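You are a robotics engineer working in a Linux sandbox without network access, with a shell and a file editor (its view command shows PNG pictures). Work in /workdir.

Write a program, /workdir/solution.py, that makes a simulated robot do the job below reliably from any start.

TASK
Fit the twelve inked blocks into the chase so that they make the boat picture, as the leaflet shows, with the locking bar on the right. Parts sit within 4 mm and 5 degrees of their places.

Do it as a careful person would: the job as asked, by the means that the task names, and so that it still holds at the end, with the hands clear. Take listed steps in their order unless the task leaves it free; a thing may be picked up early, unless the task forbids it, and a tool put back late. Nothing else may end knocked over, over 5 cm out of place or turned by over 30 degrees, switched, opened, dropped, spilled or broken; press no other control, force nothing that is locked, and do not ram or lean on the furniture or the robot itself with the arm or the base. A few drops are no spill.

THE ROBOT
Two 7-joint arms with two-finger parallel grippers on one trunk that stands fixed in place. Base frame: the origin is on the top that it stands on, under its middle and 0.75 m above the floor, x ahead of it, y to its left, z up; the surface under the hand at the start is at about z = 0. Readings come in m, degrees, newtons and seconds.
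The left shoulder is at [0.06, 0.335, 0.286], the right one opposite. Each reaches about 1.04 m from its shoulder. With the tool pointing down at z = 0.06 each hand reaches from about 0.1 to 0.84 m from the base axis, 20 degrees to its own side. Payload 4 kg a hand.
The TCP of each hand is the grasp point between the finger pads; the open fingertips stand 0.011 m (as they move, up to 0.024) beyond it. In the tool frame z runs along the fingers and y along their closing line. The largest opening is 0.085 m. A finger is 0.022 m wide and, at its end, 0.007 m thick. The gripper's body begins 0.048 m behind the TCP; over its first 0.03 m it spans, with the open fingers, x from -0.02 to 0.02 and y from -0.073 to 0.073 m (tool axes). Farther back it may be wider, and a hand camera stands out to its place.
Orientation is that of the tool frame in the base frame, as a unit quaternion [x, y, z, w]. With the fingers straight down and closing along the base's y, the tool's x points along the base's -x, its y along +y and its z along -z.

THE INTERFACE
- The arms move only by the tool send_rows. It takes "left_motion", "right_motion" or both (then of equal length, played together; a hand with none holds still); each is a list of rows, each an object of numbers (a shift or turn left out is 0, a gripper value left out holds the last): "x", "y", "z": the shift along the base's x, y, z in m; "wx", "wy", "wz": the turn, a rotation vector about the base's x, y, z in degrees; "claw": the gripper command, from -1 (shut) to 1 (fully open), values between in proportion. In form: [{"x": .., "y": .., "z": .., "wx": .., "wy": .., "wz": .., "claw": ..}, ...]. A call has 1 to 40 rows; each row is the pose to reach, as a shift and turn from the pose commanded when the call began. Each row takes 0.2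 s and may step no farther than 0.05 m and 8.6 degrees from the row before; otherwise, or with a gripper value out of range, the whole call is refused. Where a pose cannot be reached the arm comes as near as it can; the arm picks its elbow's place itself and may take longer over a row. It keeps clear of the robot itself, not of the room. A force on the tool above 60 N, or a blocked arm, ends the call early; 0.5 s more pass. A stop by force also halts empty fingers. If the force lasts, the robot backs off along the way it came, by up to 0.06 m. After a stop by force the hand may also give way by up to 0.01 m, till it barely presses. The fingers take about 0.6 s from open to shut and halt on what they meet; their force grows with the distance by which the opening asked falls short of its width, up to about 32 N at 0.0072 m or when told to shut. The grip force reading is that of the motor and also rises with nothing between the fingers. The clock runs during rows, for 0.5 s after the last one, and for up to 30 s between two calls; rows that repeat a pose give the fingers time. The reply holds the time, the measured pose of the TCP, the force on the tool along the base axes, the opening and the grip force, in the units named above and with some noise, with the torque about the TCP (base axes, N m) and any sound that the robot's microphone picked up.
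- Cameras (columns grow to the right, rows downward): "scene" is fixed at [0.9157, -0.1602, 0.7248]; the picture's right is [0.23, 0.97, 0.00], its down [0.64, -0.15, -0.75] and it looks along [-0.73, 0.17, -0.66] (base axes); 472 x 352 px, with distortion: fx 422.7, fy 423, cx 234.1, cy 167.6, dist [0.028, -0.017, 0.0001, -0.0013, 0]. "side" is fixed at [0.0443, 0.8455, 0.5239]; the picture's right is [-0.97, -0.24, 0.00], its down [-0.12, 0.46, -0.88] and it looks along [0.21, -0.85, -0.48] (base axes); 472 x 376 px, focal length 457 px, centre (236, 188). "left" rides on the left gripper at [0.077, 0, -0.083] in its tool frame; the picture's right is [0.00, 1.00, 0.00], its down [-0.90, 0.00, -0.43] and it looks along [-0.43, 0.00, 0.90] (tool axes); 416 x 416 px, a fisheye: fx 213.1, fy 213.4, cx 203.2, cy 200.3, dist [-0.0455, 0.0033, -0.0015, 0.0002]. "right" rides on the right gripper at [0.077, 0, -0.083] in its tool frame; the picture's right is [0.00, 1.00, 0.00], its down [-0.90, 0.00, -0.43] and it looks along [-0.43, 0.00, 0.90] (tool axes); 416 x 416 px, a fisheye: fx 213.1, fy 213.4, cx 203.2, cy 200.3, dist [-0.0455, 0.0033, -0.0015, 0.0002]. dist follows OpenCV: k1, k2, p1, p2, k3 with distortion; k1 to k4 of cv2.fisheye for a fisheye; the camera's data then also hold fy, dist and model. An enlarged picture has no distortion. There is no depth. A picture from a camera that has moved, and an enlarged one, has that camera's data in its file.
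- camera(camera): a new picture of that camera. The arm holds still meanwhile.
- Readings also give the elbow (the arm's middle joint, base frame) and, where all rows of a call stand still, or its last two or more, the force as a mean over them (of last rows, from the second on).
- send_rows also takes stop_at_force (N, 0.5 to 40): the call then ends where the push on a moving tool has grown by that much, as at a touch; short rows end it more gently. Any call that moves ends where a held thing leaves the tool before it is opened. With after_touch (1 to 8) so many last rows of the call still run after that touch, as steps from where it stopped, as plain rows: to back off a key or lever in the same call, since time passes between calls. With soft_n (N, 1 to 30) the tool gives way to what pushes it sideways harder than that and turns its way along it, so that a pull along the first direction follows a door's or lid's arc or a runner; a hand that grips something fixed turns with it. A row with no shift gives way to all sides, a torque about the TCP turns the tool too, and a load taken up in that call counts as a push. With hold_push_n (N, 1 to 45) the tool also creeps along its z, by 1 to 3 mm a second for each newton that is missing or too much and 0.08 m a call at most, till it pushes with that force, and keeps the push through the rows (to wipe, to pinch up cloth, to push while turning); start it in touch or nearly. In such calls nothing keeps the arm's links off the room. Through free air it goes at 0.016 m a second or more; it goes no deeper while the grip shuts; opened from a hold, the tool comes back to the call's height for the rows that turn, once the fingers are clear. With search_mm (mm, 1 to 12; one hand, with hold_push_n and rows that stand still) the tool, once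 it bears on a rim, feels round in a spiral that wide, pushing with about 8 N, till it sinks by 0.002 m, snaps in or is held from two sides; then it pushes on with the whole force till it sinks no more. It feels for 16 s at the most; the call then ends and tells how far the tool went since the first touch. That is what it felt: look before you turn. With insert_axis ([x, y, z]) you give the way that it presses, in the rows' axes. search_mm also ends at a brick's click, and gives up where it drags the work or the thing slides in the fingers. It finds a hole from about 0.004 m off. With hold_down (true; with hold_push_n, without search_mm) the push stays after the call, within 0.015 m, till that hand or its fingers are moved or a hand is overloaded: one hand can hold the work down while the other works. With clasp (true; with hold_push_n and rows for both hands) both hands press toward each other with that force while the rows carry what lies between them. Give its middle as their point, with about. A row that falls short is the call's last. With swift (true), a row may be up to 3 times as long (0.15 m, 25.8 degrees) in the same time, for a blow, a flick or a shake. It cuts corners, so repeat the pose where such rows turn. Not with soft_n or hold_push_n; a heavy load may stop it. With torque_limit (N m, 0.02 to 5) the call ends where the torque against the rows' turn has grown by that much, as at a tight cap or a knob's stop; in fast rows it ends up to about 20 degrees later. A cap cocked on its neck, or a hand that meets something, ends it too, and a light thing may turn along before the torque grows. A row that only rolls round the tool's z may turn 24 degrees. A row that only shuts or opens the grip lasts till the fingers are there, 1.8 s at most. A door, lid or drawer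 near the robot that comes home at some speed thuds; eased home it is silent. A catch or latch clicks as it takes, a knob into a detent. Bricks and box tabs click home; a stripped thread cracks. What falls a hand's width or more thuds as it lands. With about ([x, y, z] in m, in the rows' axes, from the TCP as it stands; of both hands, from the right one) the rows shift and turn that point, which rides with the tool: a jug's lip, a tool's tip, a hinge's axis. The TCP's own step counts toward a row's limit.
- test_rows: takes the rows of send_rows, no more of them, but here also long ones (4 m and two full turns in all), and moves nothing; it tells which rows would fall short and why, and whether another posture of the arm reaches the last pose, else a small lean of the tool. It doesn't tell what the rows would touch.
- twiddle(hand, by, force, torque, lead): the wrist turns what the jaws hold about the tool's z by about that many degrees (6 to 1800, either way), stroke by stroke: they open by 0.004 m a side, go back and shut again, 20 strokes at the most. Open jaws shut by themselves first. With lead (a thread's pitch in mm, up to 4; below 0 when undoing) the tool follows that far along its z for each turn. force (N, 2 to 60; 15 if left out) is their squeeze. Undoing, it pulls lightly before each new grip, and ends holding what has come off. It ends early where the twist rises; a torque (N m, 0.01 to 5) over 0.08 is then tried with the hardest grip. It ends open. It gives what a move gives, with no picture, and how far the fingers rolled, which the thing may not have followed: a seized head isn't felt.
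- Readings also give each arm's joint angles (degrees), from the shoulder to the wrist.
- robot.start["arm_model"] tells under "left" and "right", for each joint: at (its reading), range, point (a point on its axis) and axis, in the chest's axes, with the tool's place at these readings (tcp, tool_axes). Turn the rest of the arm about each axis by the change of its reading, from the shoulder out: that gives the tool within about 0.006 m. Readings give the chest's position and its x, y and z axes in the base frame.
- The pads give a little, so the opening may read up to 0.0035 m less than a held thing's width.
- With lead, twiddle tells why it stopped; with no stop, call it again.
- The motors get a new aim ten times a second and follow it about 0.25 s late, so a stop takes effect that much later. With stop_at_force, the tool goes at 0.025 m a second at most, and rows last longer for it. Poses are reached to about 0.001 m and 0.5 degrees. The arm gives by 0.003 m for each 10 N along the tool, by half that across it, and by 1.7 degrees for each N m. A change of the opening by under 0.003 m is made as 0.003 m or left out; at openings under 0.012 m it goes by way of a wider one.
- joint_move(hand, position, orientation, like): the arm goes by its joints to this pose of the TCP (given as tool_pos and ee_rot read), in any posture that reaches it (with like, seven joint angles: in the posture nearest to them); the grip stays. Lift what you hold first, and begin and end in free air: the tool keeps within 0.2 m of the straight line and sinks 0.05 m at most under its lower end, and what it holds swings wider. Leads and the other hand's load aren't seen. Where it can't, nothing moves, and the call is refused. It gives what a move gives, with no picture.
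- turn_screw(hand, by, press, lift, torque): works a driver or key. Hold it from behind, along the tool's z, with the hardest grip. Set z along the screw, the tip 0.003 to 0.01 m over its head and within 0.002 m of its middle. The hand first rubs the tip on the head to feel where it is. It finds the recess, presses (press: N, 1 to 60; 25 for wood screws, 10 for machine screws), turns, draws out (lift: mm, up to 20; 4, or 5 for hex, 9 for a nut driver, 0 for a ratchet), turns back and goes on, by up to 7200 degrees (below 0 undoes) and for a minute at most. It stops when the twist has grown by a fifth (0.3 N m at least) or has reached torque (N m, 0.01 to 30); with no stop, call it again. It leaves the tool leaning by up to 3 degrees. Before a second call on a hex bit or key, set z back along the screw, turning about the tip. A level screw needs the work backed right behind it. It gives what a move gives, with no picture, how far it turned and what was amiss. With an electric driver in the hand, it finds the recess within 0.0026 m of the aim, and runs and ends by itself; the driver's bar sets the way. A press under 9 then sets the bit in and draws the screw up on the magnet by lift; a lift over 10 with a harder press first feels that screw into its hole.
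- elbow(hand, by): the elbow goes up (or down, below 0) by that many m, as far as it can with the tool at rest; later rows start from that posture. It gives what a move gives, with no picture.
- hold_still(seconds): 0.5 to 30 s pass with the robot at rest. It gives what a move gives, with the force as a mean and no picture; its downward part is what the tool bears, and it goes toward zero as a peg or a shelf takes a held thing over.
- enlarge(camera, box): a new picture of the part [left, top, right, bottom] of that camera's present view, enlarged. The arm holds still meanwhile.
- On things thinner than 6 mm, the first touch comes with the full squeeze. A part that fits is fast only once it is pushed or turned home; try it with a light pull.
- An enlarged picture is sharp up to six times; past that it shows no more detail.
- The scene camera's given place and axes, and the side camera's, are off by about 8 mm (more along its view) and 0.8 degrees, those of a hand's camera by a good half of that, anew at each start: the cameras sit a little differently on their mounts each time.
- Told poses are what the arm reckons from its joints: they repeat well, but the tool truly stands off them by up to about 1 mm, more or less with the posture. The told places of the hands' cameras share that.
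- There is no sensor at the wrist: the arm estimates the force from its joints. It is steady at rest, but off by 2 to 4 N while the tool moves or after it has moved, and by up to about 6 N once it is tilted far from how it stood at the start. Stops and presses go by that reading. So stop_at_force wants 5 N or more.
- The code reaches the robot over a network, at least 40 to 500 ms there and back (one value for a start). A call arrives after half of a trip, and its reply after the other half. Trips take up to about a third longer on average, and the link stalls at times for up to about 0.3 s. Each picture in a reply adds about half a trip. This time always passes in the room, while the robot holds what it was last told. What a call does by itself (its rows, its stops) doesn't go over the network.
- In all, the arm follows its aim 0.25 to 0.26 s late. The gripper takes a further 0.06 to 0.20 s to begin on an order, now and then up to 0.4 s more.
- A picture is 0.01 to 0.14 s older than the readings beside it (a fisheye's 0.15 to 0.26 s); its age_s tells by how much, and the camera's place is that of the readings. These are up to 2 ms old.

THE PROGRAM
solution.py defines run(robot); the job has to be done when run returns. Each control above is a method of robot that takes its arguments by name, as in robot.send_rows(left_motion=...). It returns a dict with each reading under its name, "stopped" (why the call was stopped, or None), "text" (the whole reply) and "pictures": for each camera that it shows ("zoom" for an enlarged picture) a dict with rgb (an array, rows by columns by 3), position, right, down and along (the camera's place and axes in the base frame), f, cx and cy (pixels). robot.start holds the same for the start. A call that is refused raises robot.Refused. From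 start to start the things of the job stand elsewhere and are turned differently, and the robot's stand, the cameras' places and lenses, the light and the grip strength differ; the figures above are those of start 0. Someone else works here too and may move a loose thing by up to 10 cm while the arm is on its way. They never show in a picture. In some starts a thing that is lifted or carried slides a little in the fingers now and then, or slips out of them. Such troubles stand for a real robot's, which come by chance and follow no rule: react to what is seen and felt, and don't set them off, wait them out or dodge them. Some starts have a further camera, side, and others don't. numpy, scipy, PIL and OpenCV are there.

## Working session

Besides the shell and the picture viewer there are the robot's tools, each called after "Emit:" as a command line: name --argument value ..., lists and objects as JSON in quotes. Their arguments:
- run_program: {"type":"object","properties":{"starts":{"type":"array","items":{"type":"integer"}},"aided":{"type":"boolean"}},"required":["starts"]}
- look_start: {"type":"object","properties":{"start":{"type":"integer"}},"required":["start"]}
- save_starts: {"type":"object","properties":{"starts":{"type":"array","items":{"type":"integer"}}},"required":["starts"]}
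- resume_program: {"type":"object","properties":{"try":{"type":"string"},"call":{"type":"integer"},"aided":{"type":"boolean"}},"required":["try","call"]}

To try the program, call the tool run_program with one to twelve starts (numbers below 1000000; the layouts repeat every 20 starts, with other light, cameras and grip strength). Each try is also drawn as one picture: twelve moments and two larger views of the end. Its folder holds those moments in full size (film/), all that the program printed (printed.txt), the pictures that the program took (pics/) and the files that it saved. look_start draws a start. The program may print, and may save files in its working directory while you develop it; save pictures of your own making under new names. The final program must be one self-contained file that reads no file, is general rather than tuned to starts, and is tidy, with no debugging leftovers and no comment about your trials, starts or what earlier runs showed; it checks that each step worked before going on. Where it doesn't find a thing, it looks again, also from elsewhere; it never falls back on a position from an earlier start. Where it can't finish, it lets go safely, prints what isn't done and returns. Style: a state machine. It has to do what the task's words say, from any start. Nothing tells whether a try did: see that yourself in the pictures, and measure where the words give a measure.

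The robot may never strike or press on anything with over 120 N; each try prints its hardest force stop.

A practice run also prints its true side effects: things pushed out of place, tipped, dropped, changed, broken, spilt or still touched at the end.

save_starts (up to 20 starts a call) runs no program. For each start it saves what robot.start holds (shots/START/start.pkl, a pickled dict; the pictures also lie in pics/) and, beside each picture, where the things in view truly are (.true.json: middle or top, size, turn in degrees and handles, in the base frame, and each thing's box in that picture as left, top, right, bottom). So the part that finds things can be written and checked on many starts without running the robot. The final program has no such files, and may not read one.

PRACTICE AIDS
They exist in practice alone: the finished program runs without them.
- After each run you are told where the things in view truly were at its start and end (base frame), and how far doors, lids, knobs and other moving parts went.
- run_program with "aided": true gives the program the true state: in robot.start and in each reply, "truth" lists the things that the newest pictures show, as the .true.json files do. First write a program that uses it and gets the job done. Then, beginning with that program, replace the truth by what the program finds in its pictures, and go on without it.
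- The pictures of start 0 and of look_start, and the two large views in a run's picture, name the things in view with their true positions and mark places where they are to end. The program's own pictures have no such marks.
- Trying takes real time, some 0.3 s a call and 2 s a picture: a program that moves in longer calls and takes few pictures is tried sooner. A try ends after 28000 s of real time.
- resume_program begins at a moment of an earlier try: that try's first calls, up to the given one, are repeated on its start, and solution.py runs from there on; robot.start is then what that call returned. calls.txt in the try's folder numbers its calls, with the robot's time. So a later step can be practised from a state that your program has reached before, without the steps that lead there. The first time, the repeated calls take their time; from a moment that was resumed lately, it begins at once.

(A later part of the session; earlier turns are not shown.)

```bash
cd /workdir && cat src/3_arm.py src/4_plan.py
```

```text
# --------------------------------------------------------------------------- arms
# A stance is a pose of the tool as six numbers: the position, the lean from straight down
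# (a level rotation vector) and the yaw, which counts whole turns as the wrist does.

WRIST = 310.0           # from the grasp point back to the wrist
NEAREST = 248.0         # the wrist's distance from the shoulder, at least and at most
FARTHEST = 715.0
UPPER_ARM = 421.0
FOREARM = 314.0
BERTH = 125.0           # from the trunk's axis, and from that of the other arm's column
OPEN = 85.0


class Trouble(Exception):
    """A step did not come out as planned."""


class Shortfall(Trouble):
    """The arm could not get where it was sent."""


def pose_of(stance):
    return shift(*stance[:3]) @ turn(*stance[3:5]) @ turn(z=stance[5]) @ FINGERS_DOWN


def raised(stance, by):
    return stance + [0, 0, by, 0, 0, 0]


def backed(stance, by):
    return np.r_[apply(pose_of(stance), [0, 0, -by]), stance[3:]]


def wrapped(angle):
    return (angle + 180) % 360 - 180


def subdivided(stances, length, angle):
    """The way through the stances in short steps, without the first stance."""
    steps = []
    for start, end in zip(stances, stances[1:]):
        change = end - start
        turning = 2 * np.linalg.norm(change[3:5]) + abs(change[5])
        count = max(np.linalg.norm(change[:3]) / length, turning / angle, 1)
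        steps += list(np.linspace(start, end, int(np.ceil(count)) + 1)[1:])
    return steps


class Arm:
    """One arm with its gripper and its camera."""

    def __init__(self, robot, side):
        self.robot, self.side, self.sign = robot, side, 1 if side == "left" else -1
        start = robot.start
        shoulder = np.array(start["arm_model"][side]["point"][0]) @ np.array(start["chest axes"])
        self.shoulder = 1000 * (shoulder + start["chest position"])
        self.read(start)
        self.aim = self.stance
        self.lens = start["pictures"][side]
        self.camera = inverse(self.tool) @ camera_pose(self.lens)
        self.mount, self.cast, self.chase, self.calibrated = np.eye(4), np.zeros(3), None, False

    def read(self, reply):
        self.tool = shift(*1000 * np.array(reply[self.side + "_tool_pos"]))
        self.tool[:3, :3] = Rotation.from_quat(reply[self.side + "_ee_rot"]).as_matrix()
        self.gap = 1000 * reply[self.side + "_finger_gap"]
        self.joints = reply[self.side + "_joint angles"]
        self.stance = self.stance_of(self.tool, -self.sign * self.joints[6])

    def easiest_yaw(self, point):
        """The yaw at which the wrist's last joint is in the middle of its range."""
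        x, y = point[:2] - self.shoulder[:2]
        return np.degrees(np.arctan2(y, x)) + 180 * self.sign

    def twist(self, stance):
        return stance[5] - self.easiest_yaw(stance)

    def stance_of(self, pose, twist=0.0):
        """The stance for a tool pose, with the wrist wound about that far."""
        lean, yaw = lean_and_yaw(pose @ FINGERS_DOWN)
        near = self.easiest_yaw(pose[:3, 3]) + twist
        return np.r_[pose[:3, 3], lean[:2], near + wrapped(yaw - near)]

    def upright(self, point, twist=0.0):
        return np.r_[point, 0, 0, self.easiest_yaw(np.asarray(point)) + twist]

    def outreach(self, stance):
        """The level direction away from the shoulder, and how much the wrist could still move
        in and out along it. Inward, the upper arm must not come to stand upright."""
        wrist = apply(pose_of(stance), [0, 0, -WRIST]) - self.shoulder
        nearest = np.sqrt(max(NEAREST ** 2 - wrist[2] ** 2,
                              (FOREARM + 25) ** 2 - (UPPER_ARM - wrist[2]) ** 2, 0))
        farthest = np.sqrt(max(FARTHEST ** 2 - wrist[2] ** 2, 0))
        distance = np.linalg.norm(wrist[:2])
        return unit(wrist[:2]), distance - nearest, farthest - distance

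    def intrusion(self, stance):
        """How far the hand would have to move ahead to keep the arm well clear of the robot."""
        hand = apply(pose_of(stance), [(0, 0, 0), self.camera[:3, 3], (0, 0, -WRIST)])
        points = np.r_[hand, np.linspace(hand[2], self.shoulder, 8)[1:5]][:, :2]
        x, y = np.r_[points, points - self.shoulder[:2] * [1, -1]].T
        beside = np.abs(y) < BERTH
        return (np.sqrt(BERTH ** 2 - y[beside] ** 2) - x[beside]).max(initial=0.0)

    def rows(self, stances):
        start, rows, last = pose_of(self.aim), [], np.zeros(3)
        for stance in stances:
            vector = to_vector(pose_of(stance) @ inverse(start))[3:]
            vector = min((vector + turns * 360 * unit(vector) for turns in (-1, 0, 1)),
                         key=lambda option: np.linalg.norm(option - last))
            values, last = np.r_[(stance[:3] - self.aim[:3]) / 1000, vector], vector
            rows.append(dict(zip(("x", "y", "z", "wx", "wy", "wz"), values.tolist())))
        return rows

    def can_follow(self, stances):
        try:
            reply = self.robot.test_rows(**{self.side + "_motion": self.rows(stances)})
        except self.robot.Refused:
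            return False
        return reply["text"].startswith("every row is in reach")

    def send(self, rows, **options):
        """Play the rows; whether the touch that was asked for has ended them."""
        try:
            reply = self.robot.send_rows(**{self.side + "_motion": rows}, **options)
        except self.robot.Refused as refusal:
            raise Trouble(f"a move was refused: {refusal}")
        self.read(reply)
        if reply["stopped"] and "as much as was asked" not in reply["stopped"]:
            self.aim = self.stance
            raise Trouble(reply["stopped"].split(";")[0])
        return bool(reply["stopped"])

    def move(self, *stances, pace=45.0, gap=None, touch=None):
        """Go through the stances, pace mm a row. With touch, stop at that force.
        Returns whether the whole way was gone."""
        steps = subdivided([self.aim, *stances], pace, 7.5)
        steps += steps[-1:] * (0 if touch else 2)
        while steps:
            count = 20 if len(steps) > 22 else 22
            chunk, steps = steps[:count], steps[count:]
            claw = {} if gap is None else {"claw": gap * 2 / OPEN - 1}
            stopped = self.send([{**row, **claw} for row in self.rows(chunk)],
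                                **({"stop_at_force": touch} if touch else {}))
            way = np.array([self.aim] + subdivided([self.aim, *chunk], 0.25, 0.25))
            self.aim = way[np.linalg.norm(way - self.stance, axis=1).argmin() if stopped else -1]
            if np.linalg.norm(self.aim - self.stance) > 9:
                self.aim = self.stance
                raise Shortfall(f"the {self.side} arm did not get where it was sent")
            if stopped:
                return False
        return True

    def settle(self, within=1.5):
        """In free air, make up what the tool stands off its aim."""
        if np.linalg.norm(self.aim - self.stance) > within:
            goal, self.aim = self.aim, self.stance
            self.move(goal)

    def contorted(self):
        """Whether the elbow has wandered round or the wrist has flipped."""
        _, lift, roll, _, swivel, bend, _ = self.joints
        return max(abs(roll), abs(swivel)) > 70 or min(lift, bend) < 0

    def unwind(self):
        """In free air, go back to the usual posture, with the elbow on top."""
        tool = pose_of(self.aim)
        like = [180 - self.sign * self.easiest_yaw(self.aim), 15, 0, 95, 0, 70, self.joints[6]]
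        try:
            self.read(self.robot.joint_move(
                hand=self.side, position=(tool[:3, 3] / 1000).tolist(), like=list(map(float, like)),
                orientation=Rotation.from_matrix(tool[:3, :3]).as_quat().tolist()))
        except self.robot.Refused:
            return
        self.aim = self.stance

    def set_gap(self, *gaps):
        self.send([{"claw": min(gap, OPEN) * 2 / OPEN - 1} for gap in gaps + gaps[-1:]])

    def look(self, point, radius):
        """A picture of the level square that reaches that far round the point."""
        lens, camera = self.lens, self.tool @ self.camera @ self.mount
        local = apply(inverse(camera), point + at_height(radius * COMPASS[::10], 0.0))
        flat = np.clip(local[:, :2] / np.maximum(local[:, 2:], 1.0), -1.3, 1.3)
        middle, half = (flat.min(0) + flat.max(0)) / 2, max(np.ptp(flat, axis=0).max() / 2, 0.1)
        grid = middle + half * np.stack(np.meshgrid(*[np.linspace(-1, 1, 9)] * 2), -1)
        matrix = np.array([[lens["f"], 0, lens["cx"]], [0, lens["fy"], lens["cy"]], [0, 0, 1]])
        pixels = cv2.fisheye.distortPoints(grid, matrix, np.array(lens["dist"], float))
        low = np.floor([pixels[:, 0, 0].max(), pixels[0, :, 1].max()])
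        high = np.ceil([pixels[:, -1, 0].min(), pixels[-1, :, 1].min()])
        size = np.array(lens["rgb"].shape[1::-1])
        box = np.r_[np.clip(low, 0, size - 40), np.clip(high, 40, size)]
        picture = self.robot.enlarge(camera=self.side, box=box.astype(int).tolist())
        return View(picture["pictures"]["zoom"], self.tool, self.gap, self.mount, self.cast)


# --------------------------------------------------------------------------- planning

SHALLOW = 5.0           # how far the fingertips reach below the top of a part to be seated
HEADROOM = 12.0         # between what is carried and what it passes over
LEAN = 46.0             # of the tool, to turn a part over
DETOUR = 6.0            # the cost of putting a part down and taking it again
Grip = namedtuple("Grip", "held width roll cost")
Plan = namedtuple("Plan", "arm grip opening grasp goal rest")


def gripper_points(gap):
    """Points on the outside of the fingers, the gripper and its camera, in the tool frame."""
    tip, half = fingertip(gap), gap / 2
    finger = [(half, tip), (half + 3.5, tip), (half + 7, tip), (half, tip - 8), (half + 8, tip - 8),
              (half + 9, tip - 18), (half + 14, tip - 28)]
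    points = [(x, sign * y, z) for x in np.linspace(-11, 11, 5) for y, z in finger for sign in (1, -1)]
    points += [(x, sign * min(half + 34, 74), z) for x in (-20, 0, 20) for sign in (1, -1)
               for z in (tip - 48, tip - 75)]
    points += [(x, y, z) for x, z in ((-70, -62), (-70, -110), (62, -72), (98, -80), (98, -115))
               for y in (-20, 0, 20)]
    points += [(x, y, z) for x, y in 55 * COMPASS[::15] for z in (-150, -230, -WRIST)]
    return np.array(points)


def side_pinch(part, sides):
    """How two opposite sides can be pinched: a frame between them with y across them,
    their distance, and the angle between them."""
    near, far = (part.corners[[side, (side + 1) % 4]] for side in sides)
    skew = np.degrees(np.arccos(np.clip(-part.normals[sides[0]] @ part.normals[sides[1]], -1, 1)))
    closing = unit(part.normals[sides[1]] - part.normals[sides[0]])
    across = np.array([closing[1], -closing[0]])
    low = max((face @ across).min() for face in (near, far))
    high = min((face @ across).max() for face in (near, far))
    margin = min(9.0, (high - low) / 2)
    offset = np.clip(0.0, low + margin, high - margin)
    reached = []
    for face in (near, far):
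        face = face[np.argsort(face @ across)]
        reached.append(np.interp([offset - 11, offset + 11], face @ across, face @ closing))
    centre = offset * across + (reached[1].max() + reached[0].min()) / 2 * closing
    frame = shift(*centre, part.middle[2]) @ turn(z=np.degrees(np.arctan2(across[1], across[0])))
    return frame, reached[1].max() - reached[0].min(), skew


def seating_grips(part):
    """The grips by the top few millimetres. held is the part's pose in the tool frame."""
    frame, width, _ = side_pinch(part, (1, 3) if part is BAR else (0, 2))
    back = part.height / 2 - SHALLOW + fingertip(width)
    return [Grip(inverse(frame @ turn(z=flip) @ shift(z=back) @ FINGERS_DOWN), width, 0, 0.0)
            for flip in (0, 180)]


def moving_grips(part, pose):
    """Grips on any two opposite faces of a part at this pose, with the tool leaning or not."""
    pinches = [side_pinch(part, (0, 2)), side_pinch(part, (1, 3)),
               (shift(*part.middle) @ turn(x=90), part.height, 0.0)]
    body = part.solid(np.eye(4))
    for frame, width, skew in pinches:
        up = (pose @ frame)[2, :3]
        if skew > 28 or width > OPEN - 12 or abs(up[1]) > 0.72:
            continue
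        upright = np.degrees(np.arctan2(up[0], up[2]))
        for pitch, flip in product((0, 15, -15, 25, -25, 35, -35, LEAN, -LEAN), (0, 180)):
            axis = frame @ turn(y=upright + pitch) @ turn(z=flip)
            inside = (body.clearance(apply(axis, np.arange(70.0)[:, None] * UP)) < 0).sum()
            for back, roll in [(0, 0), (0, 10), (0, -10), (0, 18), (0, -18), (4, 0), (7, 0), (11, 0)]:
                if 4 <= inside - back <= 55:
                    cost = skew / 8 + (pitch / 20) ** 2 + (roll / 8) ** 2 + max(11 - inside + back, 0) / 3
                    held = inverse(axis @ shift(z=back + fingertip(width)) @ FINGERS_DOWN)
                    yield Grip(held, width, roll, cost + back / 20)


def rests(part, grip):
    """Ways to put a gripped part down: (cost, its pose over the origin). The cost counts how
    often it would still have to be turned. A block may be let go aslant, to fall upright."""
    sides = (1, 2) if part is BAR else (2, 1)
    faces = [(-UP, 0), (UP, 0 if part is BAR else 2)]
    faces += [(np.r_[normal, 0], sides[side % 2]) for side, normal in enumerate(part.normals)]
    for normal, turns in faces:
        flat = turn(*swing(normal, -UP))
        upright = swing((flat @ inverse(grip.held))[:3, 2], -UP)
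        lean = np.linalg.norm(upright)
        slant = np.clip(lean - LEAN, 0, 0 if part is BAR else 8 if turns else 42)
        pose = turn(*slant * unit(upright)) @ flat @ shift(*-part.middle)
        pose = shift(z=-part.heights(pose).min()) @ pose
        clear = apply(pose @ inverse(grip.held), gripper_points(grip.width + 9))[:, 2].min() > 1.5
        if clear and lean - slant < LEAN + 8:
            yield 25 * turns + slant / 15 + ((lean - slant) / 40) ** 2, pose


def grasp_pose(grip, pose):
    """Where the tool stands to take that grip on a part at this pose."""
    tip = shift(z=fingertip(grip.width))
    return pose @ inverse(grip.held) @ tip @ turn(x=grip.roll) @ inverse(tip)


def strain(arm, stance):
    """How awkward a stance is for the arm; infinite if it is out of reach."""
    (_, inward, outward), twist = arm.outreach(stance), abs(arm.twist(stance))
    if min(inward, outward) < 0 or twist > 165 or np.linalg.norm(stance[3:5]) > LEAN + 10:
        return np.inf
    beyond_middle = -arm.sign * stance[1] - 60
    return sum((max(excess, 0) / scale) ** 2 for excess, scale in (
        (twist - 110, 20), (20 - inward, 15), (90 - outward, 50), (beyond_middle, 80),
        (arm.intrusion(stance), 20)))


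class Planner:
    """Chooses grips, free spots and ways for one part, in the scene as it was last seen."""

    def __init__(self, ground, part, arms):
        self.ground, self.part, self.arms = ground, part, arms
        self.outlooks = {}
        self.others = {other: pose for other, pose in ground.poses.items() if other is not part}
        chase = ground.chase
        self.leaflet = Solid(chase @ LEAFLET, rectangle(-900, 900, 0, 500), -50, 330)
        self.things = chase_walls(chase) + [other.solid(pose) for other, pose in self.others.items()]
        self.solids = self.things + [
            self.leaflet, Solid(chase, OUTSIDE, BOARD, FLOOR),
            Solid(chase, BOARD_AREA, TABLE, BOARD), Solid(chase, 9 * BOARD_AREA, -99, TABLE)]

    def room(self, stance, gap):
        """The distance from the gripper to the nearest thing except the part."""
        points = apply(pose_of(stance), gripper_points(gap))
        return min(solid.clearance(points).min() for solid in self.solids)

    def clear_of(self, arm, stance, spare=15.0):
        """The stance, moved as far as needed into the arm's reach and away from the robot and the leaflet."""
        stance = stance + [arm.intrusion(stance), 0, 0, 0, 0, 0]
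        direction, inward, outward = arm.outreach(stance)
        stance[:2] += direction * (max(spare - inward, 0) - max(spare - outward, 0))
        points = apply(pose_of(stance), gripper_points(OPEN))
        normal = self.leaflet.normals[0]
        stance[:2] += normal[:2] / (normal[:2] @ normal[:2]) * max(-self.leaflet.clearance(points).min(), 0)
        return stance

    def above(self, stance, gap, held=None, spare=HEADROOM):
        """The stance, raised till the gripper and what it holds stand above everything."""
        points, poses = gripper_points(gap), self.ground.poses
        if held is not None:
            points, poses = np.r_[points, apply(held, self.part.vertices)], self.others
        ceiling = max([part.heights(pose).max() for part, pose in poses.items()]
                      + [self.ground.chase[2, 3] + BLOCK_TOP])
        return raised(stance, max(ceiling + spare - apply(pose_of(stance), points)[:, 2].min(), 0))

    def way(self, arm, start, goal, gap, held=None):
        """Stances that lead from the start up, and over everything to above the goal."""
        spare = HEADROOM + 6 * (held is None)
        ends = [self.above(end, gap, held, spare) for end in (start, goal)]
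        return [ends[0], *(self.clear_of(arm, self.above(step, gap, held, spare))
                           for step in subdivided(ends, 90.0, 24.0)[:-1]), ends[1]]

    def viewpoint(self, arm, point, height, twist, slant):
        """A stance whose camera looks down on the point from that height. The tool leans
        only where the point lies too near the shoulder or too far from it."""
        outward = unit(point[:2] - arm.shoulder[:2])
        options = []
        for lean in (0, 10, 20, 30, -10, -20):
            stance = arm.upright(point, twist)
            stance[3:5] = lean * np.array([-outward[1], outward[0]])
            stance[:3] -= pose_of(stance)[:3, :3] @ (arm.camera[:3, 3] + [-slant * height, 0, height])
            cleared = self.clear_of(arm, stance, 25)
            options.append((np.linalg.norm(cleared - stance) / height + abs(lean) / 100, cleared))
        return min(options, key=lambda option: option[0])[1]

    def free_spots(self):
        """Other places on the board with room round them for the part and the fingers."""
        spots, radius = [], self.part.radius
        for x, y in product(range(-390, 391, 30), range(-45, 106, 30)):
            pose = self.ground.chase @ shift(x, y, BOARD)
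            room = min([self.ground.beyond(OUTSIDE, pose)] + [
                np.linalg.norm(place[:2, 3] - pose[:2, 3]) - other.radius * (other is not self.part)
                for other, place in self.ground.poses.items()]) - radius
            if room > 0 and self.ground.beyond(BOARD_AREA, pose) < -radius:
                spots.append((max(25 - room, 0) / 4, pose))
        return spots

    def grasps(self, grips):
        """Each arm's grasps with room for the fingers, as (cost, plan without a goal)."""
        for arm, grip in product(self.arms, grips):
            grasp = arm.stance_of(grasp_pose(grip, self.ground.poses[self.part]))
            cost = grip.cost + strain(arm, grasp)
            for play, extra in ((7.0, 0.0), (4.0, 1.5), (2.5, 4.0)) if cost < np.inf else ():
                opening = min(grip.width + 2 * play + abs(grip.roll) / 3, OPEN)
                if self.room(grasp, opening) > 1.5:
                    yield cost + extra, Plan(arm, grip, opening, grasp, None, None)
                    break

    def seat_stance(self, arm, grip):
        return arm.stance_of(arm.chase @ self.part.place @ inverse(grip.held))

    def plans(self, busy):
        """Ways to take the part on, the best first: straight to its place, or else to a better
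        spot, turning it on the way if need be. The arm that is busy already is preferred."""
        part, pose = self.part, self.ground.poses[self.part]
        options = [(cost + more + DETOUR, plan._replace(rest=rest))
                   for cost, plan in self.grasps(moving_grips(part, pose))
                   for more, rest in rests(part, plan.grip)]
        for cost, plan in self.grasps(seating_grips(part)) if tilt_of(pose) < 8 else ():
            goal = self.seat_stance(plan.arm, plan.grip)
            options.append((cost + strain(plan.arm, goal), plan._replace(goal=goal)))
        weighed = Counter()
        while options:
            options.sort(key=lambda option: option[0] + 0.3 * (option[1].arm is not busy))
            cost, plan = options.pop(0)
            if cost == np.inf:
                return
            if plan.goal is not None:
                yield plan
            elif weighed[plan.arm, cost // 12] < 6:
                weighed[plan.arm, cost // 12] += 1
                more, goal = self.set_down(plan.arm, plan.grip, plan.rest, plan.grasp)
                options.append((cost + more, plan._replace(goal=goal)))

    def outlook(self, pose):
        """How awkward it would be to take the part from this pose to its place."""
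        key = pose.tobytes()
        if key not in self.outlooks:
            self.outlooks[key] = min(strain(arm, arm.stance_of(pose @ inverse(grip.held)))
                                     + strain(arm, self.seat_stance(arm, grip))
                                     for arm, grip in product(self.arms, seating_grips(self.part)))
        return self.outlooks[key]

    def set_down(self, arm, grip, rest, start):
        """The best stance to put the held part down at, to take it again, and its cost."""
        options = []
        for cost, spot in self.free_spots():
            again = strain(arm, arm.upright(spot[:3, 3] + 40 * UP))
            for yaw in range(-135, 181, 45) if again < np.inf else ():
                place = spot @ turn(z=yaw)
                goal = arm.stance_of(place @ rest @ inverse(grip.held))
                later = self.outlook(place @ shift(z=self.part.height)) if tilt_of(rest) < 45 else 3 * again
                options.append((cost + strain(arm, goal) + later + np.linalg.norm(goal - start) / 250, goal))
        for cost, goal in sorted(options, key=lambda option: option[0]):
            if cost < np.inf and self.room(goal, grip.width + 9) > 1:
                return cost, goal
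        return np.inf, None

    def roomier(self):
        """A pose close by where the part would have more room round it."""
        part = self.part
        outline = sample_lines([(part.corners[i - 1], part.corners[i], 0, 0) for i in range(4)], 4.0)
        outline = at_height(outline.points, 2 - part.height)
        start = self.ground.poses[part]
        return max((shift(*distance * direction) @ start for distance in (20, 12, 6) for direction in COMPASS[::10]),
                   key=lambda pose: min(thing.clearance(apply(pose, outline)).min() for thing in self.things))


def entry_offset(part, outlines):
    """The small shift from the part's place that leaves it most room among these outlines."""
    corners = part.top(part.place)[:, :2]
    offsets = np.array(list(product(np.arange(-2, 9.1, 0.25), repeat=2)))
    room = np.full(len(offsets), 4.0)
    for outline in outlines:
        axes = np.r_[side_normals(corners), -side_normals(outline)]
        apart = (outline @ axes.T).min(0) - (corners @ axes.T).max(0) - offsets @ axes.T
        room = np.minimum(room, apart.max(1))
    return offsets[np.argmax(room - 0.05 * np.linalg.norm(offsets, axis=1))]
```

```bash
cd /workdir && cat src/5_job.py
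```

```text
# --------------------------------------------------------------------------- the job

TRIES = 25              # for each part
TOUCH = 9.0             # newtons
FLAT = 4.0              # a part that leans more is looked at from several sides
OVER_RIM = 2.5 - FLOOR  # a part that is lifted so far from its seat passes over the rim


class State(Enum):
    FIND_CHASE = auto()
    CALIBRATE = auto()
    SURVEY = auto()
    CHOOSE = auto()
    LOCATE = auto()
    PLAN = auto()
    APPROACH = auto()
    GRASP = auto()
    SET_DOWN = auto()
    CARRY = auto()
    SEAT = auto()
    CHECK = auto()
    DRAG = auto()
    REVIEW = auto()
    RECOVER = auto()
    FINISH = auto()
    DONE = auto()


class Job:
    """The state machine: each state is the method of that name and returns the next one."""

    def __init__(self, robot):
        self.arms = [Arm(robot, "right"), Arm(robot, "left")]
        self.loose, self.merits = {}, {}    # where each part was last seen, and how clearly
        self.seated = {}                    # the poses of the finished parts in the chase's frame
        self.tries = Counter()
        self.part = self.chosen = self.held = self.drag_goal = None
        self.complete = False

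    def run(self):
        state = State.FIND_CHASE
        while state is not State.DONE:
            try:
                state = getattr(self, state.name.lower())()
            except Trouble as trouble:
                print(f"{self.part.name if self.part else 'setting up'}: {trouble}")
                state = State.DONE if state is State.FINISH else State.RECOVER

    # ---- helpers

    @property
    def ground(self):
        seated = {part: self.arm.chase @ pose for part, pose in self.seated.items()}
        return Ground(self.arm.chase, {**self.loose, **seated})

    @property
    def planner(self):
        return Planner(self.ground, self.part, self.arms)

    def spent(self, what, limit):
        self.tries[what] += 1
        return self.tries[what] > limit

    def solids(self, but=None):
        """The seated parts, which may hide things from the camera."""
        return [part.solid(self.arm.chase @ pose) for part, pose in self.seated.items() if part is not but]

    def offset(self, part):
        """How a loose part stands off its place: its distance, its turn and how far its highest
        corner stands too high."""
        pose = inverse(self.arm.chase @ part.place) @ self.loose[part]
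        yaw = abs(lean_and_yaw(pose)[1])
        return (np.linalg.norm(pose[:2, 3]), min(yaw, 180 - yaw) if part is BAR else yaw,
                np.abs(part.top(pose)[:, 2]).max())

    def accept(self, part):
        """Count the part as seated if it lies in its place."""
        if np.all(np.less(self.offset(part), (3.5, 3.5, 2.0))):
            self.seated[part] = inverse(self.arm.chase) @ self.loose.pop(part)
        return part in self.seated

    def travel(self, goal, gap=None):
        """Rise above everything and go to the stance, or to above it."""
        arm = self.arm
        way = self.planner.way(arm, arm.aim, goal, arm.gap if gap is None else gap, self.held)
        arm.move(*way, gap=gap, pace=45 if self.held is None else 30)
        arm.settle()

    def hover(self, point, height, twist=0.0, slant=0.24):
        """Bring the camera over the point, or as near as the arm gets."""
        with suppress(Shortfall):
            self.travel(self.planner.viewpoint(self.arm, point, height, twist, slant), OPEN)

    def park(self):
        arm = self.arm
        rest = arm.upright((340, 560 * arm.sign, 300), -60 * arm.sign)
        if arm.chase is None:
            arm.move(rest)
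        else:
            self.travel(rest)
        if arm.contorted():
            arm.unwind()

    def use(self, arm):
        if arm is not self.arm:
            self.park()
            self.arm = arm

    def scan(self, point, radius, twist=0.0):
        """Look down on a point with the arm on that side, and note the loose parts there."""
        if self.arm.sign * point[1] < -150:
            self.use(next(arm for arm in self.arms if arm is not self.arm))
        self.hover(point, 90 + 1.25 * radius, twist)
        view, solids = self.arm.look(point, radius), self.solids() + chase_walls(self.arm.chase)
        wanted = [part for part in PARTS if part not in self.seated]
        for part, sighting in search(view, wanted, self.ground, solids).items():
            if merit(sighting) > min(self.merits.get(part, 0), SURE):
                self.loose[part], self.merits[part] = sighting.pose, merit(sighting)
        return view

    def sight(self, part, pose):
        """Look closely at a part that is expected at this pose; whether it is there."""
        view, solids = self.arm.look(pose[:3, 3], part.radius + 25), self.solids() + chase_walls(self.arm.chase)
        best = refine(view, part, [pose], self.ground, solids)
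        if merit(best) < SURE:
            best = max([best, *search(view, [part], self.ground, solids).values()], key=merit)
        if part is BAR and difference(pose, best.pose)[1] > 90:
            best = best._replace(pose=best.pose @ turn(z=180))
        if merit(best) > SEEN:
            self.loose[part], self.merits[part] = best.pose, merit(best)
        return merit(best) > SEEN

    def sight_chase(self, solids):
        """Set the chase's pose right for the arm's present posture, or follow it if it was moved."""
        arm = self.arm
        spread, reaches = (3, 3, FIXED, FIXED, FIXED, 1), (2.9, 1.5, 1)
        fit = fit_chase(arm.look(arm.chase[:3, 3], 125), arm.chase, spread, reaches, solids)
        if fit.support > 0.45:
            arm.chase = fit.pose
            return
        for twist in (0, 70, -70):
            self.hover(arm.chase[:3, 3], 300, twist)
            view = arm.look(arm.chase[:3, 3], 230)
            pose = find_chase(view, arm.chase[2, 3])
            if pose is not None:
                pose = along_ray(view, levelled(pose), arm.chase[2, 3])
                moved = fit_chase(view, pose, spread, reaches).pose @ inverse(arm.chase)
                for each in self.arms:
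                    each.chase = moved @ each.chase
                break
        raise Trouble("the chase was not where it had been")

    def holding(self):
        width = self.chosen.grip.width
        return width - (4 if self.chosen.rest is None else min(14, width / 2)) < self.arm.gap < width + 6

    def let_go(self):
        arm = self.arm
        self.loose[self.part], self.held = arm.tool @ self.held, None
        arm.set_gap(arm.gap + 9)
        arm.move(backed(arm.aim, 45), pace=15)

    # ---- getting to know the scene

    def find_chase(self):
        self.arm = self.arms[1]
        self.park()
        self.arm = arm = self.arms[0]
        for y, twist in product((-60, 90, -220), (0, 70)):
            arm.move(arm.upright((340 - min(y + 60, 0) / 2, y, 300), twist), gap=OPEN)
            pose = find_chase(arm.look(np.array([290, y + 70, -TABLE]), 230), -TABLE)
            if pose is not None:
                self.arms[1].chase = arm.chase = levelled(shift(z=-TABLE - pose[2, 3]) @ pose)
                return State.CALIBRATE
        print("the chase was not found")
        return State.FINISH

    def calibrate(self):
        """Feel the height of the chase's floor, then measure how the camera is mounted."""
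        arm = self.arm
        if self.spent(arm, 4):
            return State.FINISH
        self.hover(arm.chase[:3, 3], 260)
        views = [arm.look(arm.chase[:3, 3], 150)]
        pose = find_chase(views[0], arm.chase[2, 3])
        if pose is None:
            return State.FIND_CHASE
        arm.chase = along_ray(views[0], levelled(pose), arm.chase[2, 3])
        spot = apply(arm.chase, [30 * (self.tries[arm] // 2) * (-1) ** self.tries[arm], 0, FLOOR])
        floor = arm.upright(spot + fingertip(40) * UP, -50 * arm.sign)
        self.travel(raised(floor, 60), gap=40)
        arm.move(raised(floor, 12), pace=20)
        if arm.move(raised(floor, -12), pace=3, touch=7) or abs(arm.stance[2] - floor[2]) > 7:
            raise Trouble("the chase's floor was not felt")
        z = arm.stance[2] - fingertip(arm.gap) - FLOOR
        for aside, twist, height in ((0, -95, 220), (70, -20, 250), (-45, -20, 270), (0, 85, 220)):
            point = apply(arm.chase, [aside * arm.sign, 0, 0])
            self.hover(point, height, twist * arm.sign)
            views.append(arm.look(arm.chase[:3, 3], 135))
        result = calibrate(views, z)
        if result is None:
            raise Trouble("the chase was not seen clearly")
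        arm.mount, arm.chase = result
        grey = views[0].face(arm.chase @ shift(z=FLOOR), OPENING)
        if grey is not None:
            arm.cast = arm.cast + np.median(grey.colours, axis=0) * [1, 1, 0]
        arm.calibrated = True
        return State.SURVEY

    def survey(self):
        for aside in (130, 350):
            self.scan(apply(self.arm.chase, [-aside * self.arm.sign, 5, 0]), 215)
        for arm in self.arms:
            if not arm.calibrated:
                self.use(arm)
                return State.CALIBRATE
        return State.CHOOSE

    # ---- one part after the other

    def choose(self):
        self.part = part = next((part for part in PARTS if part not in self.seated), None)
        if part is None:
            return State.REVIEW
        return State.PLAN if part in self.loose and tilt_of(self.loose[part]) < FLAT else State.LOCATE

    def locate(self):
        """Search for the part, beginning where it was last seen."""
        part, chase = self.part, self.arm.chase
        last = np.r_[self.loose.get(part, chase)[:2, 3], chase[2, 3]]
        spots = [apply(chase, [x, y, 0]) for x in range(-450, 451, 150) for y in (-80, 80)]
        spots.sort(key=lambda spot: np.linalg.norm(spot - last) + 900 * (spot[1] * self.arm.sign < -150))
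        examined = []
        for spot, radius, twist in [(last, 170, 0), (last, 130, 70)] + [(spot, 140, 0) for spot in spots]:
            self.forget(part)
            view = self.scan(spot, radius, twist * np.sign(self.arm.twist(self.arm.aim)))
            points = Evidence(view, part, self.ground).suspects(chase[2, 3])
            points = sorted(points, key=lambda point: np.linalg.norm(point - last))[:3]
            if part in self.loose:
                points.insert(0, along_ray(view, self.loose[part], chase[2, 3] + 8)[:3, 3] - 8 * UP)
            if self.merits.get(part, 0) > SURE:
                if tilt_of(self.loose[part]) > FLAT:
                    self.examine(points[0])
                return State.PLAN
            for point in points:
                if all(np.linalg.norm(point - other) > 25 for other in examined):
                    examined.append(point)
                    if self.ground.holds(shift(*point)) and self.examine(point):
                        return State.PLAN
        print(f"{part.name}: not found")
        return State.FINISH

    def forget(self, part):
        self.merits.pop(part, None)
        return self.loose.pop(part, None)

    def examine(self, point):
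        """Look at a point from three sides; whether the part lies there, on whatever face."""
        arm, part, views = self.arm, self.part, []
        for twist in np.array([100, 0, -100]) * (1 if arm.twist(arm.aim) > 0 else -1):
            self.hover(point, 200, twist, slant=0.6)
            views.append(arm.look(point, part.radius + 45))
        pose, share = fit_body(views, part, point, self.ground, self.planner.things)
        found = share > LIKELY and self.ground.bears(part, pose)
        if found:
            self.loose[part], self.merits[part] = pose, SURE
        return found

    def inspect(self, part, twist=0.0):
        """Go over a part that was seen from afar and look closely; whether it is there."""
        pose = self.forget(part)
        self.hover(pose[:3, 3], 170, twist)
        return self.sight(part, pose)

    def plan(self):
        """Choose the arm and the grip: straight to the place if possible, else to a better spot."""
        part, planner = self.part, self.planner
        if self.spent(part, TRIES):
            return State.FINISH
        if self.accept(part):
            return State.CHOOSE
        near = np.all(np.less(self.offset(part), (14, 20, 3)))
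        self.drag_goal = self.arm.chase @ shift(-1.2, -1) @ part.place if near else planner.roomier()
        if near and not self.spent((part, State.DRAG), 2):
            return State.DRAG
        for plan in planner.plans(self.arm):
            arm, grip = plan.arm, plan.grip
            self.use(arm)
            if arm.can_follow([*planner.way(arm, arm.aim, backed(plan.grasp, 25), plan.opening), plan.grasp,
                               *planner.way(arm, plan.grasp, plan.goal, grip.width, grip.held), plan.goal]):
                self.chosen = plan
                return State.APPROACH
        print(f"{part.name}: no grip found")
        if self.spent((part, State.PLAN), 1):
            return State.DRAG
        self.park()
        return State.LOCATE

    def approach(self):
        """Stand over the part and see that it still lies as it did."""
        part, plan, expected = self.part, self.chosen, self.loose[self.part]
        self.travel(backed(plan.grasp, 25), plan.opening)
        share = 0.0
        if tilt_of(expected) > FLAT:
            view = self.arm.look(apply(expected, part.middle), part.radius + 25)
            pose, share = fit_frame([view], part, expected, self.planner.things, np.ones(6))
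        if share > LIKELY:
            self.loose[part] = pose
        elif not self.sight(part, expected):
            print(f"{part.name}: not where it was")
            return State.LOCATE
        grasp = self.arm.stance_of(grasp_pose(plan.grip, self.loose[part]), self.arm.twist(plan.grasp))
        distance, angle = difference(expected, self.loose[part])
        if distance > 10 or angle > 7 or self.planner.room(grasp, plan.opening) < 1:
            return State.CHOOSE
        self.chosen = plan._replace(grasp=grasp)
        return State.GRASP

    def grasp(self):
        arm, part, plan = self.arm, self.part, self.chosen
        arm.move(raised(plan.grasp, 15), pace=10)
        if not arm.move(plan.grasp, pace=5, touch=TOUCH) or arm.stance[2] - plan.grasp[2] > 2.5:
            raise Trouble("the fingers came down on something")
        arm.set_gap(plan.grip.width + 1, plan.grip.width - 3, 0)
        if not self.holding():
            raise Trouble("the fingers did not shut on it")
        tip = inverse(arm.tool) @ grasp_pose(plan.grip, self.loose[part])
        self.held = shift(tip[0, 3], 0, tip[2, 3]) @ plan.grip.held
        arm.move(self.planner.above(arm.aim, arm.gap, self.held), pace=12)
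        if not self.holding():
            raise Trouble("it slipped out of the fingers")
        return State.CARRY if plan.rest is None else State.SET_DOWN

    def set_down(self):
        """Put the held part on a free spot. If it gave trouble, the seated parts may have moved."""
        arm, part, plan = self.arm, self.part, self.chosen
        goal = plan.goal
        if plan.rest is None:
            _, goal = self.planner.set_down(arm, plan.grip._replace(held=self.held), shift(z=part.height), arm.aim)
        if goal is None:
            raise Trouble("there is no free spot for it")
        self.travel(goal)
        if not self.holding():
            raise Trouble("it slipped out of the fingers")
        arm.move(raised(goal, -1), pace=5, touch=TOUCH)
        self.let_go()
        return State.REVIEW if self.seated and self.tries[part] > 1 else State.CHOOSE

    def carry(self):
        """Bring the part over its place and measure how it hangs in the fingers."""
        arm, part = self.arm, self.part
        self.travel(self.chosen.goal)
        if not self.holding():
            raise Trouble("it slipped out of the fingers")
        expected = arm.tool @ self.held
        fit = fit_held(arm.look(expected[:3, 3], part.radius + 15), part, expected)
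        if merit(fit) < 0.65:
            print(f"{part.name}: not seen clearly in the fingers")
            return State.SET_DOWN
        self.held = inverse(arm.tool) @ fit.pose
        if not 1.0 < self.depth() < (7.5 if part is BAR else 10) or tilt_of(fit.pose) > 15:
            print(f"{part.name}: hangs badly in the fingers")
            return State.SET_DOWN
        self.sight_chase(self.solids() + [part.solid(fit.pose)])
        return State.SEAT

    def depth(self):
        """How far the fingertips reach below the held part's top."""
        return -apply(inverse(self.held), gripper_points(self.arm.gap))[:, 2].min()

    def seat(self):
        """Lower the part beside its neighbours, push it against them and let go."""
        arm, part = self.arm, self.part

        def at(x, y, lift, pitch=0.0):
            pose = arm.chase @ shift(x, y, lift) @ part.place @ turn(x=pitch)
            return arm.stance_of(pose @ inverse(self.held), arm.twist(arm.aim))

        def lower(stance):
            if not arm.move(stance, pace=4, touch=TOUCH) or arm.stance[2] - stance[2] > 2.5:
                raise Trouble("it came down on something")

        outlines = [other.top(pose)[:, :2] for other, pose in self.seated.items()]
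        x, y = entry_offset(part, outlines + ([] if part is BAR else WALLS[:3]))
        front = -2.25 - 0.5 * (part.row % 3)
        low = self.depth() + 1.5 + BLOCK_TOP - part.place[2, 3] if part.row else 0.7
        arm.move(at(x, y, 28), pace=10)
        lower(at(x, y, max(OVER_RIM, low)))
        if part is BAR:
            arm.move(at(-2, y, OVER_RIM), at(-2, 4, OVER_RIM), pace=3)
            lower(at(-2, 4, low + 3, 3))
            arm.move(at(-2, front, low + 3, 3), pace=3)
            lower(at(-2, front, low - 0.5))
        else:
            if part.row:
                arm.move(at(x, front, max(OVER_RIM, low)), pace=3)
                y = front + max((arm.stance - arm.aim)[:3] @ arm.chase[:3, 1] - 0.6, 0)
            lower(at(x, y, low))
            arm.move(at(x, front, low), at(-0.5, front, low), pace=3)
        self.let_go()
        self.loose[part] = arm.chase @ part.place
        return State.CHECK

    def check(self):
        """See where the part has come to lie. The bar's height shows best from its side."""
        arm, part = self.arm, self.part
        if part is BAR:
            across = wrapped(lean_and_yaw(arm.chase)[1] - arm.easiest_yaw(self.loose[part][:3, 3]))
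            seen = self.inspect(part, min(across, wrapped(across + 180), key=abs))
        else:
            seen = self.sight(part, self.loose[part])
        if not seen:
            self.loose[part] = arm.chase @ part.place
            return State.LOCATE
        if not self.accept(part):
            print(f"{part.name}: not yet in its place")
        return State.CHOOSE

    def drag(self):
        """Draw a part a short way with the fingertips on its top."""
        part, goal = self.part, self.drag_goal
        pose = levelled(self.loose[part])
        self.use(min(self.arms, key=lambda arm: strain(arm, arm.upright(pose[:3, 3])) + (arm is not self.arm)))
        arm, (gap, yaw) = self.arm, (0, 90) if part is BAR else (10, 0)
        if part is BAR and difference(pose, goal)[1] > 90:
            goal = goal @ turn(z=180)
        held = min((inverse(turn(z=yaw + flip) @ FINGERS_DOWN @ shift(z=-fingertip(gap))) for flip in (0, 180)),
                   key=lambda held: strain(arm, arm.stance_of(pose @ inverse(held))))
        start = arm.stance_of(pose @ inverse(held))
        self.travel(start, gap)
        if arm.move(raised(start, -14), pace=2, touch=6):
            raise Trouble("its top was not felt")
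        end = arm.stance_of(goal @ inverse(held), arm.twist(start))
        end[:3] = np.r_[end[:2] + 2.5 * unit((end - start)[:2]), arm.stance[2] - 2]     # the arm gives a little
        arm.move(end, pace=2)
        arm.move(raised(end, 45), pace=15)
        arm.set_gap(OPEN)
        self.loose[part] = goal
        return State.CHECK

    # ---- the end

    def review(self):
        """Measure the parts in the chase once more."""
        arm = self.arm
        self.hover(arm.chase[:3, 3], 230)
        self.sight_chase(self.solids())
        views = [arm.look(apply(arm.chase, [x, 0, BLOCK_TOP]), 85) for x in (-35, 35)]
        for part in list(self.seated):
            self.loose[part] = pose = arm.chase @ self.seated.pop(part)
            solids = self.solids() + chase_walls(arm.chase)
            fit = max((fit_part(view, part, pose, LYING, solids, (3, 1.5, 0.8)) for view in views), key=merit)
            if merit(fit) > 0.8:
                self.loose[part] = fit.pose
            if merit(fit) > 0.8 or self.inspect(part):
                self.accept(part)
        self.complete = len(self.seated) == len(PARTS)
        return State.FINISH if self.complete else State.CHOOSE

    def recover(self):
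        """Get the hand free and clear after a step went wrong, then look again."""
        arm = self.arm
        if self.spent(State.RECOVER, 60):
            return State.FINISH
        if self.held is not None and self.holding() and not self.spent((self.part, self.tries[self.part]), 1):
            arm.move(self.planner.above(arm.aim, arm.gap, self.held), pace=12)
            return State.SET_DOWN
        self.release()
        if arm.contorted():
            with suppress(Shortfall):
                arm.move(raised(arm.aim, max(300 - arm.aim[2], 0)))
            arm.unwind()
        if arm.chase is None:
            return State.FIND_CHASE
        if not all(each.calibrated for each in self.arms):
            return State.SURVEY if arm.calibrated else State.CALIBRATE
        return State.LOCATE if self.part else State.CHOOSE

    def release(self):
        """Lower whatever is held till it rests, open the fingers and rise."""
        arm = self.arm
        if self.held is not None:
            if self.holding():
                lowest = self.part.heights(arm.tool @ self.held).min()
                arm.move(raised(arm.aim, self.ground.table - lowest), pace=5, touch=TOUCH)
            self.let_go()
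        elif arm.chase is not None:
            if self.chosen and arm.gap < self.chosen.opening:
                arm.set_gap(self.chosen.opening)
            arm.move(self.planner.above(arm.aim, arm.gap), pace=15)

    def finish(self):
        missing = [part.name for part in PARTS if part not in self.seated]
        print("All parts are in the chase." if self.complete else
              "Not done: " + (", ".join(missing) or "the last check"))
        self.release()
        self.park()
        return State.DONE


def run(robot):
    Job(robot).run()
```

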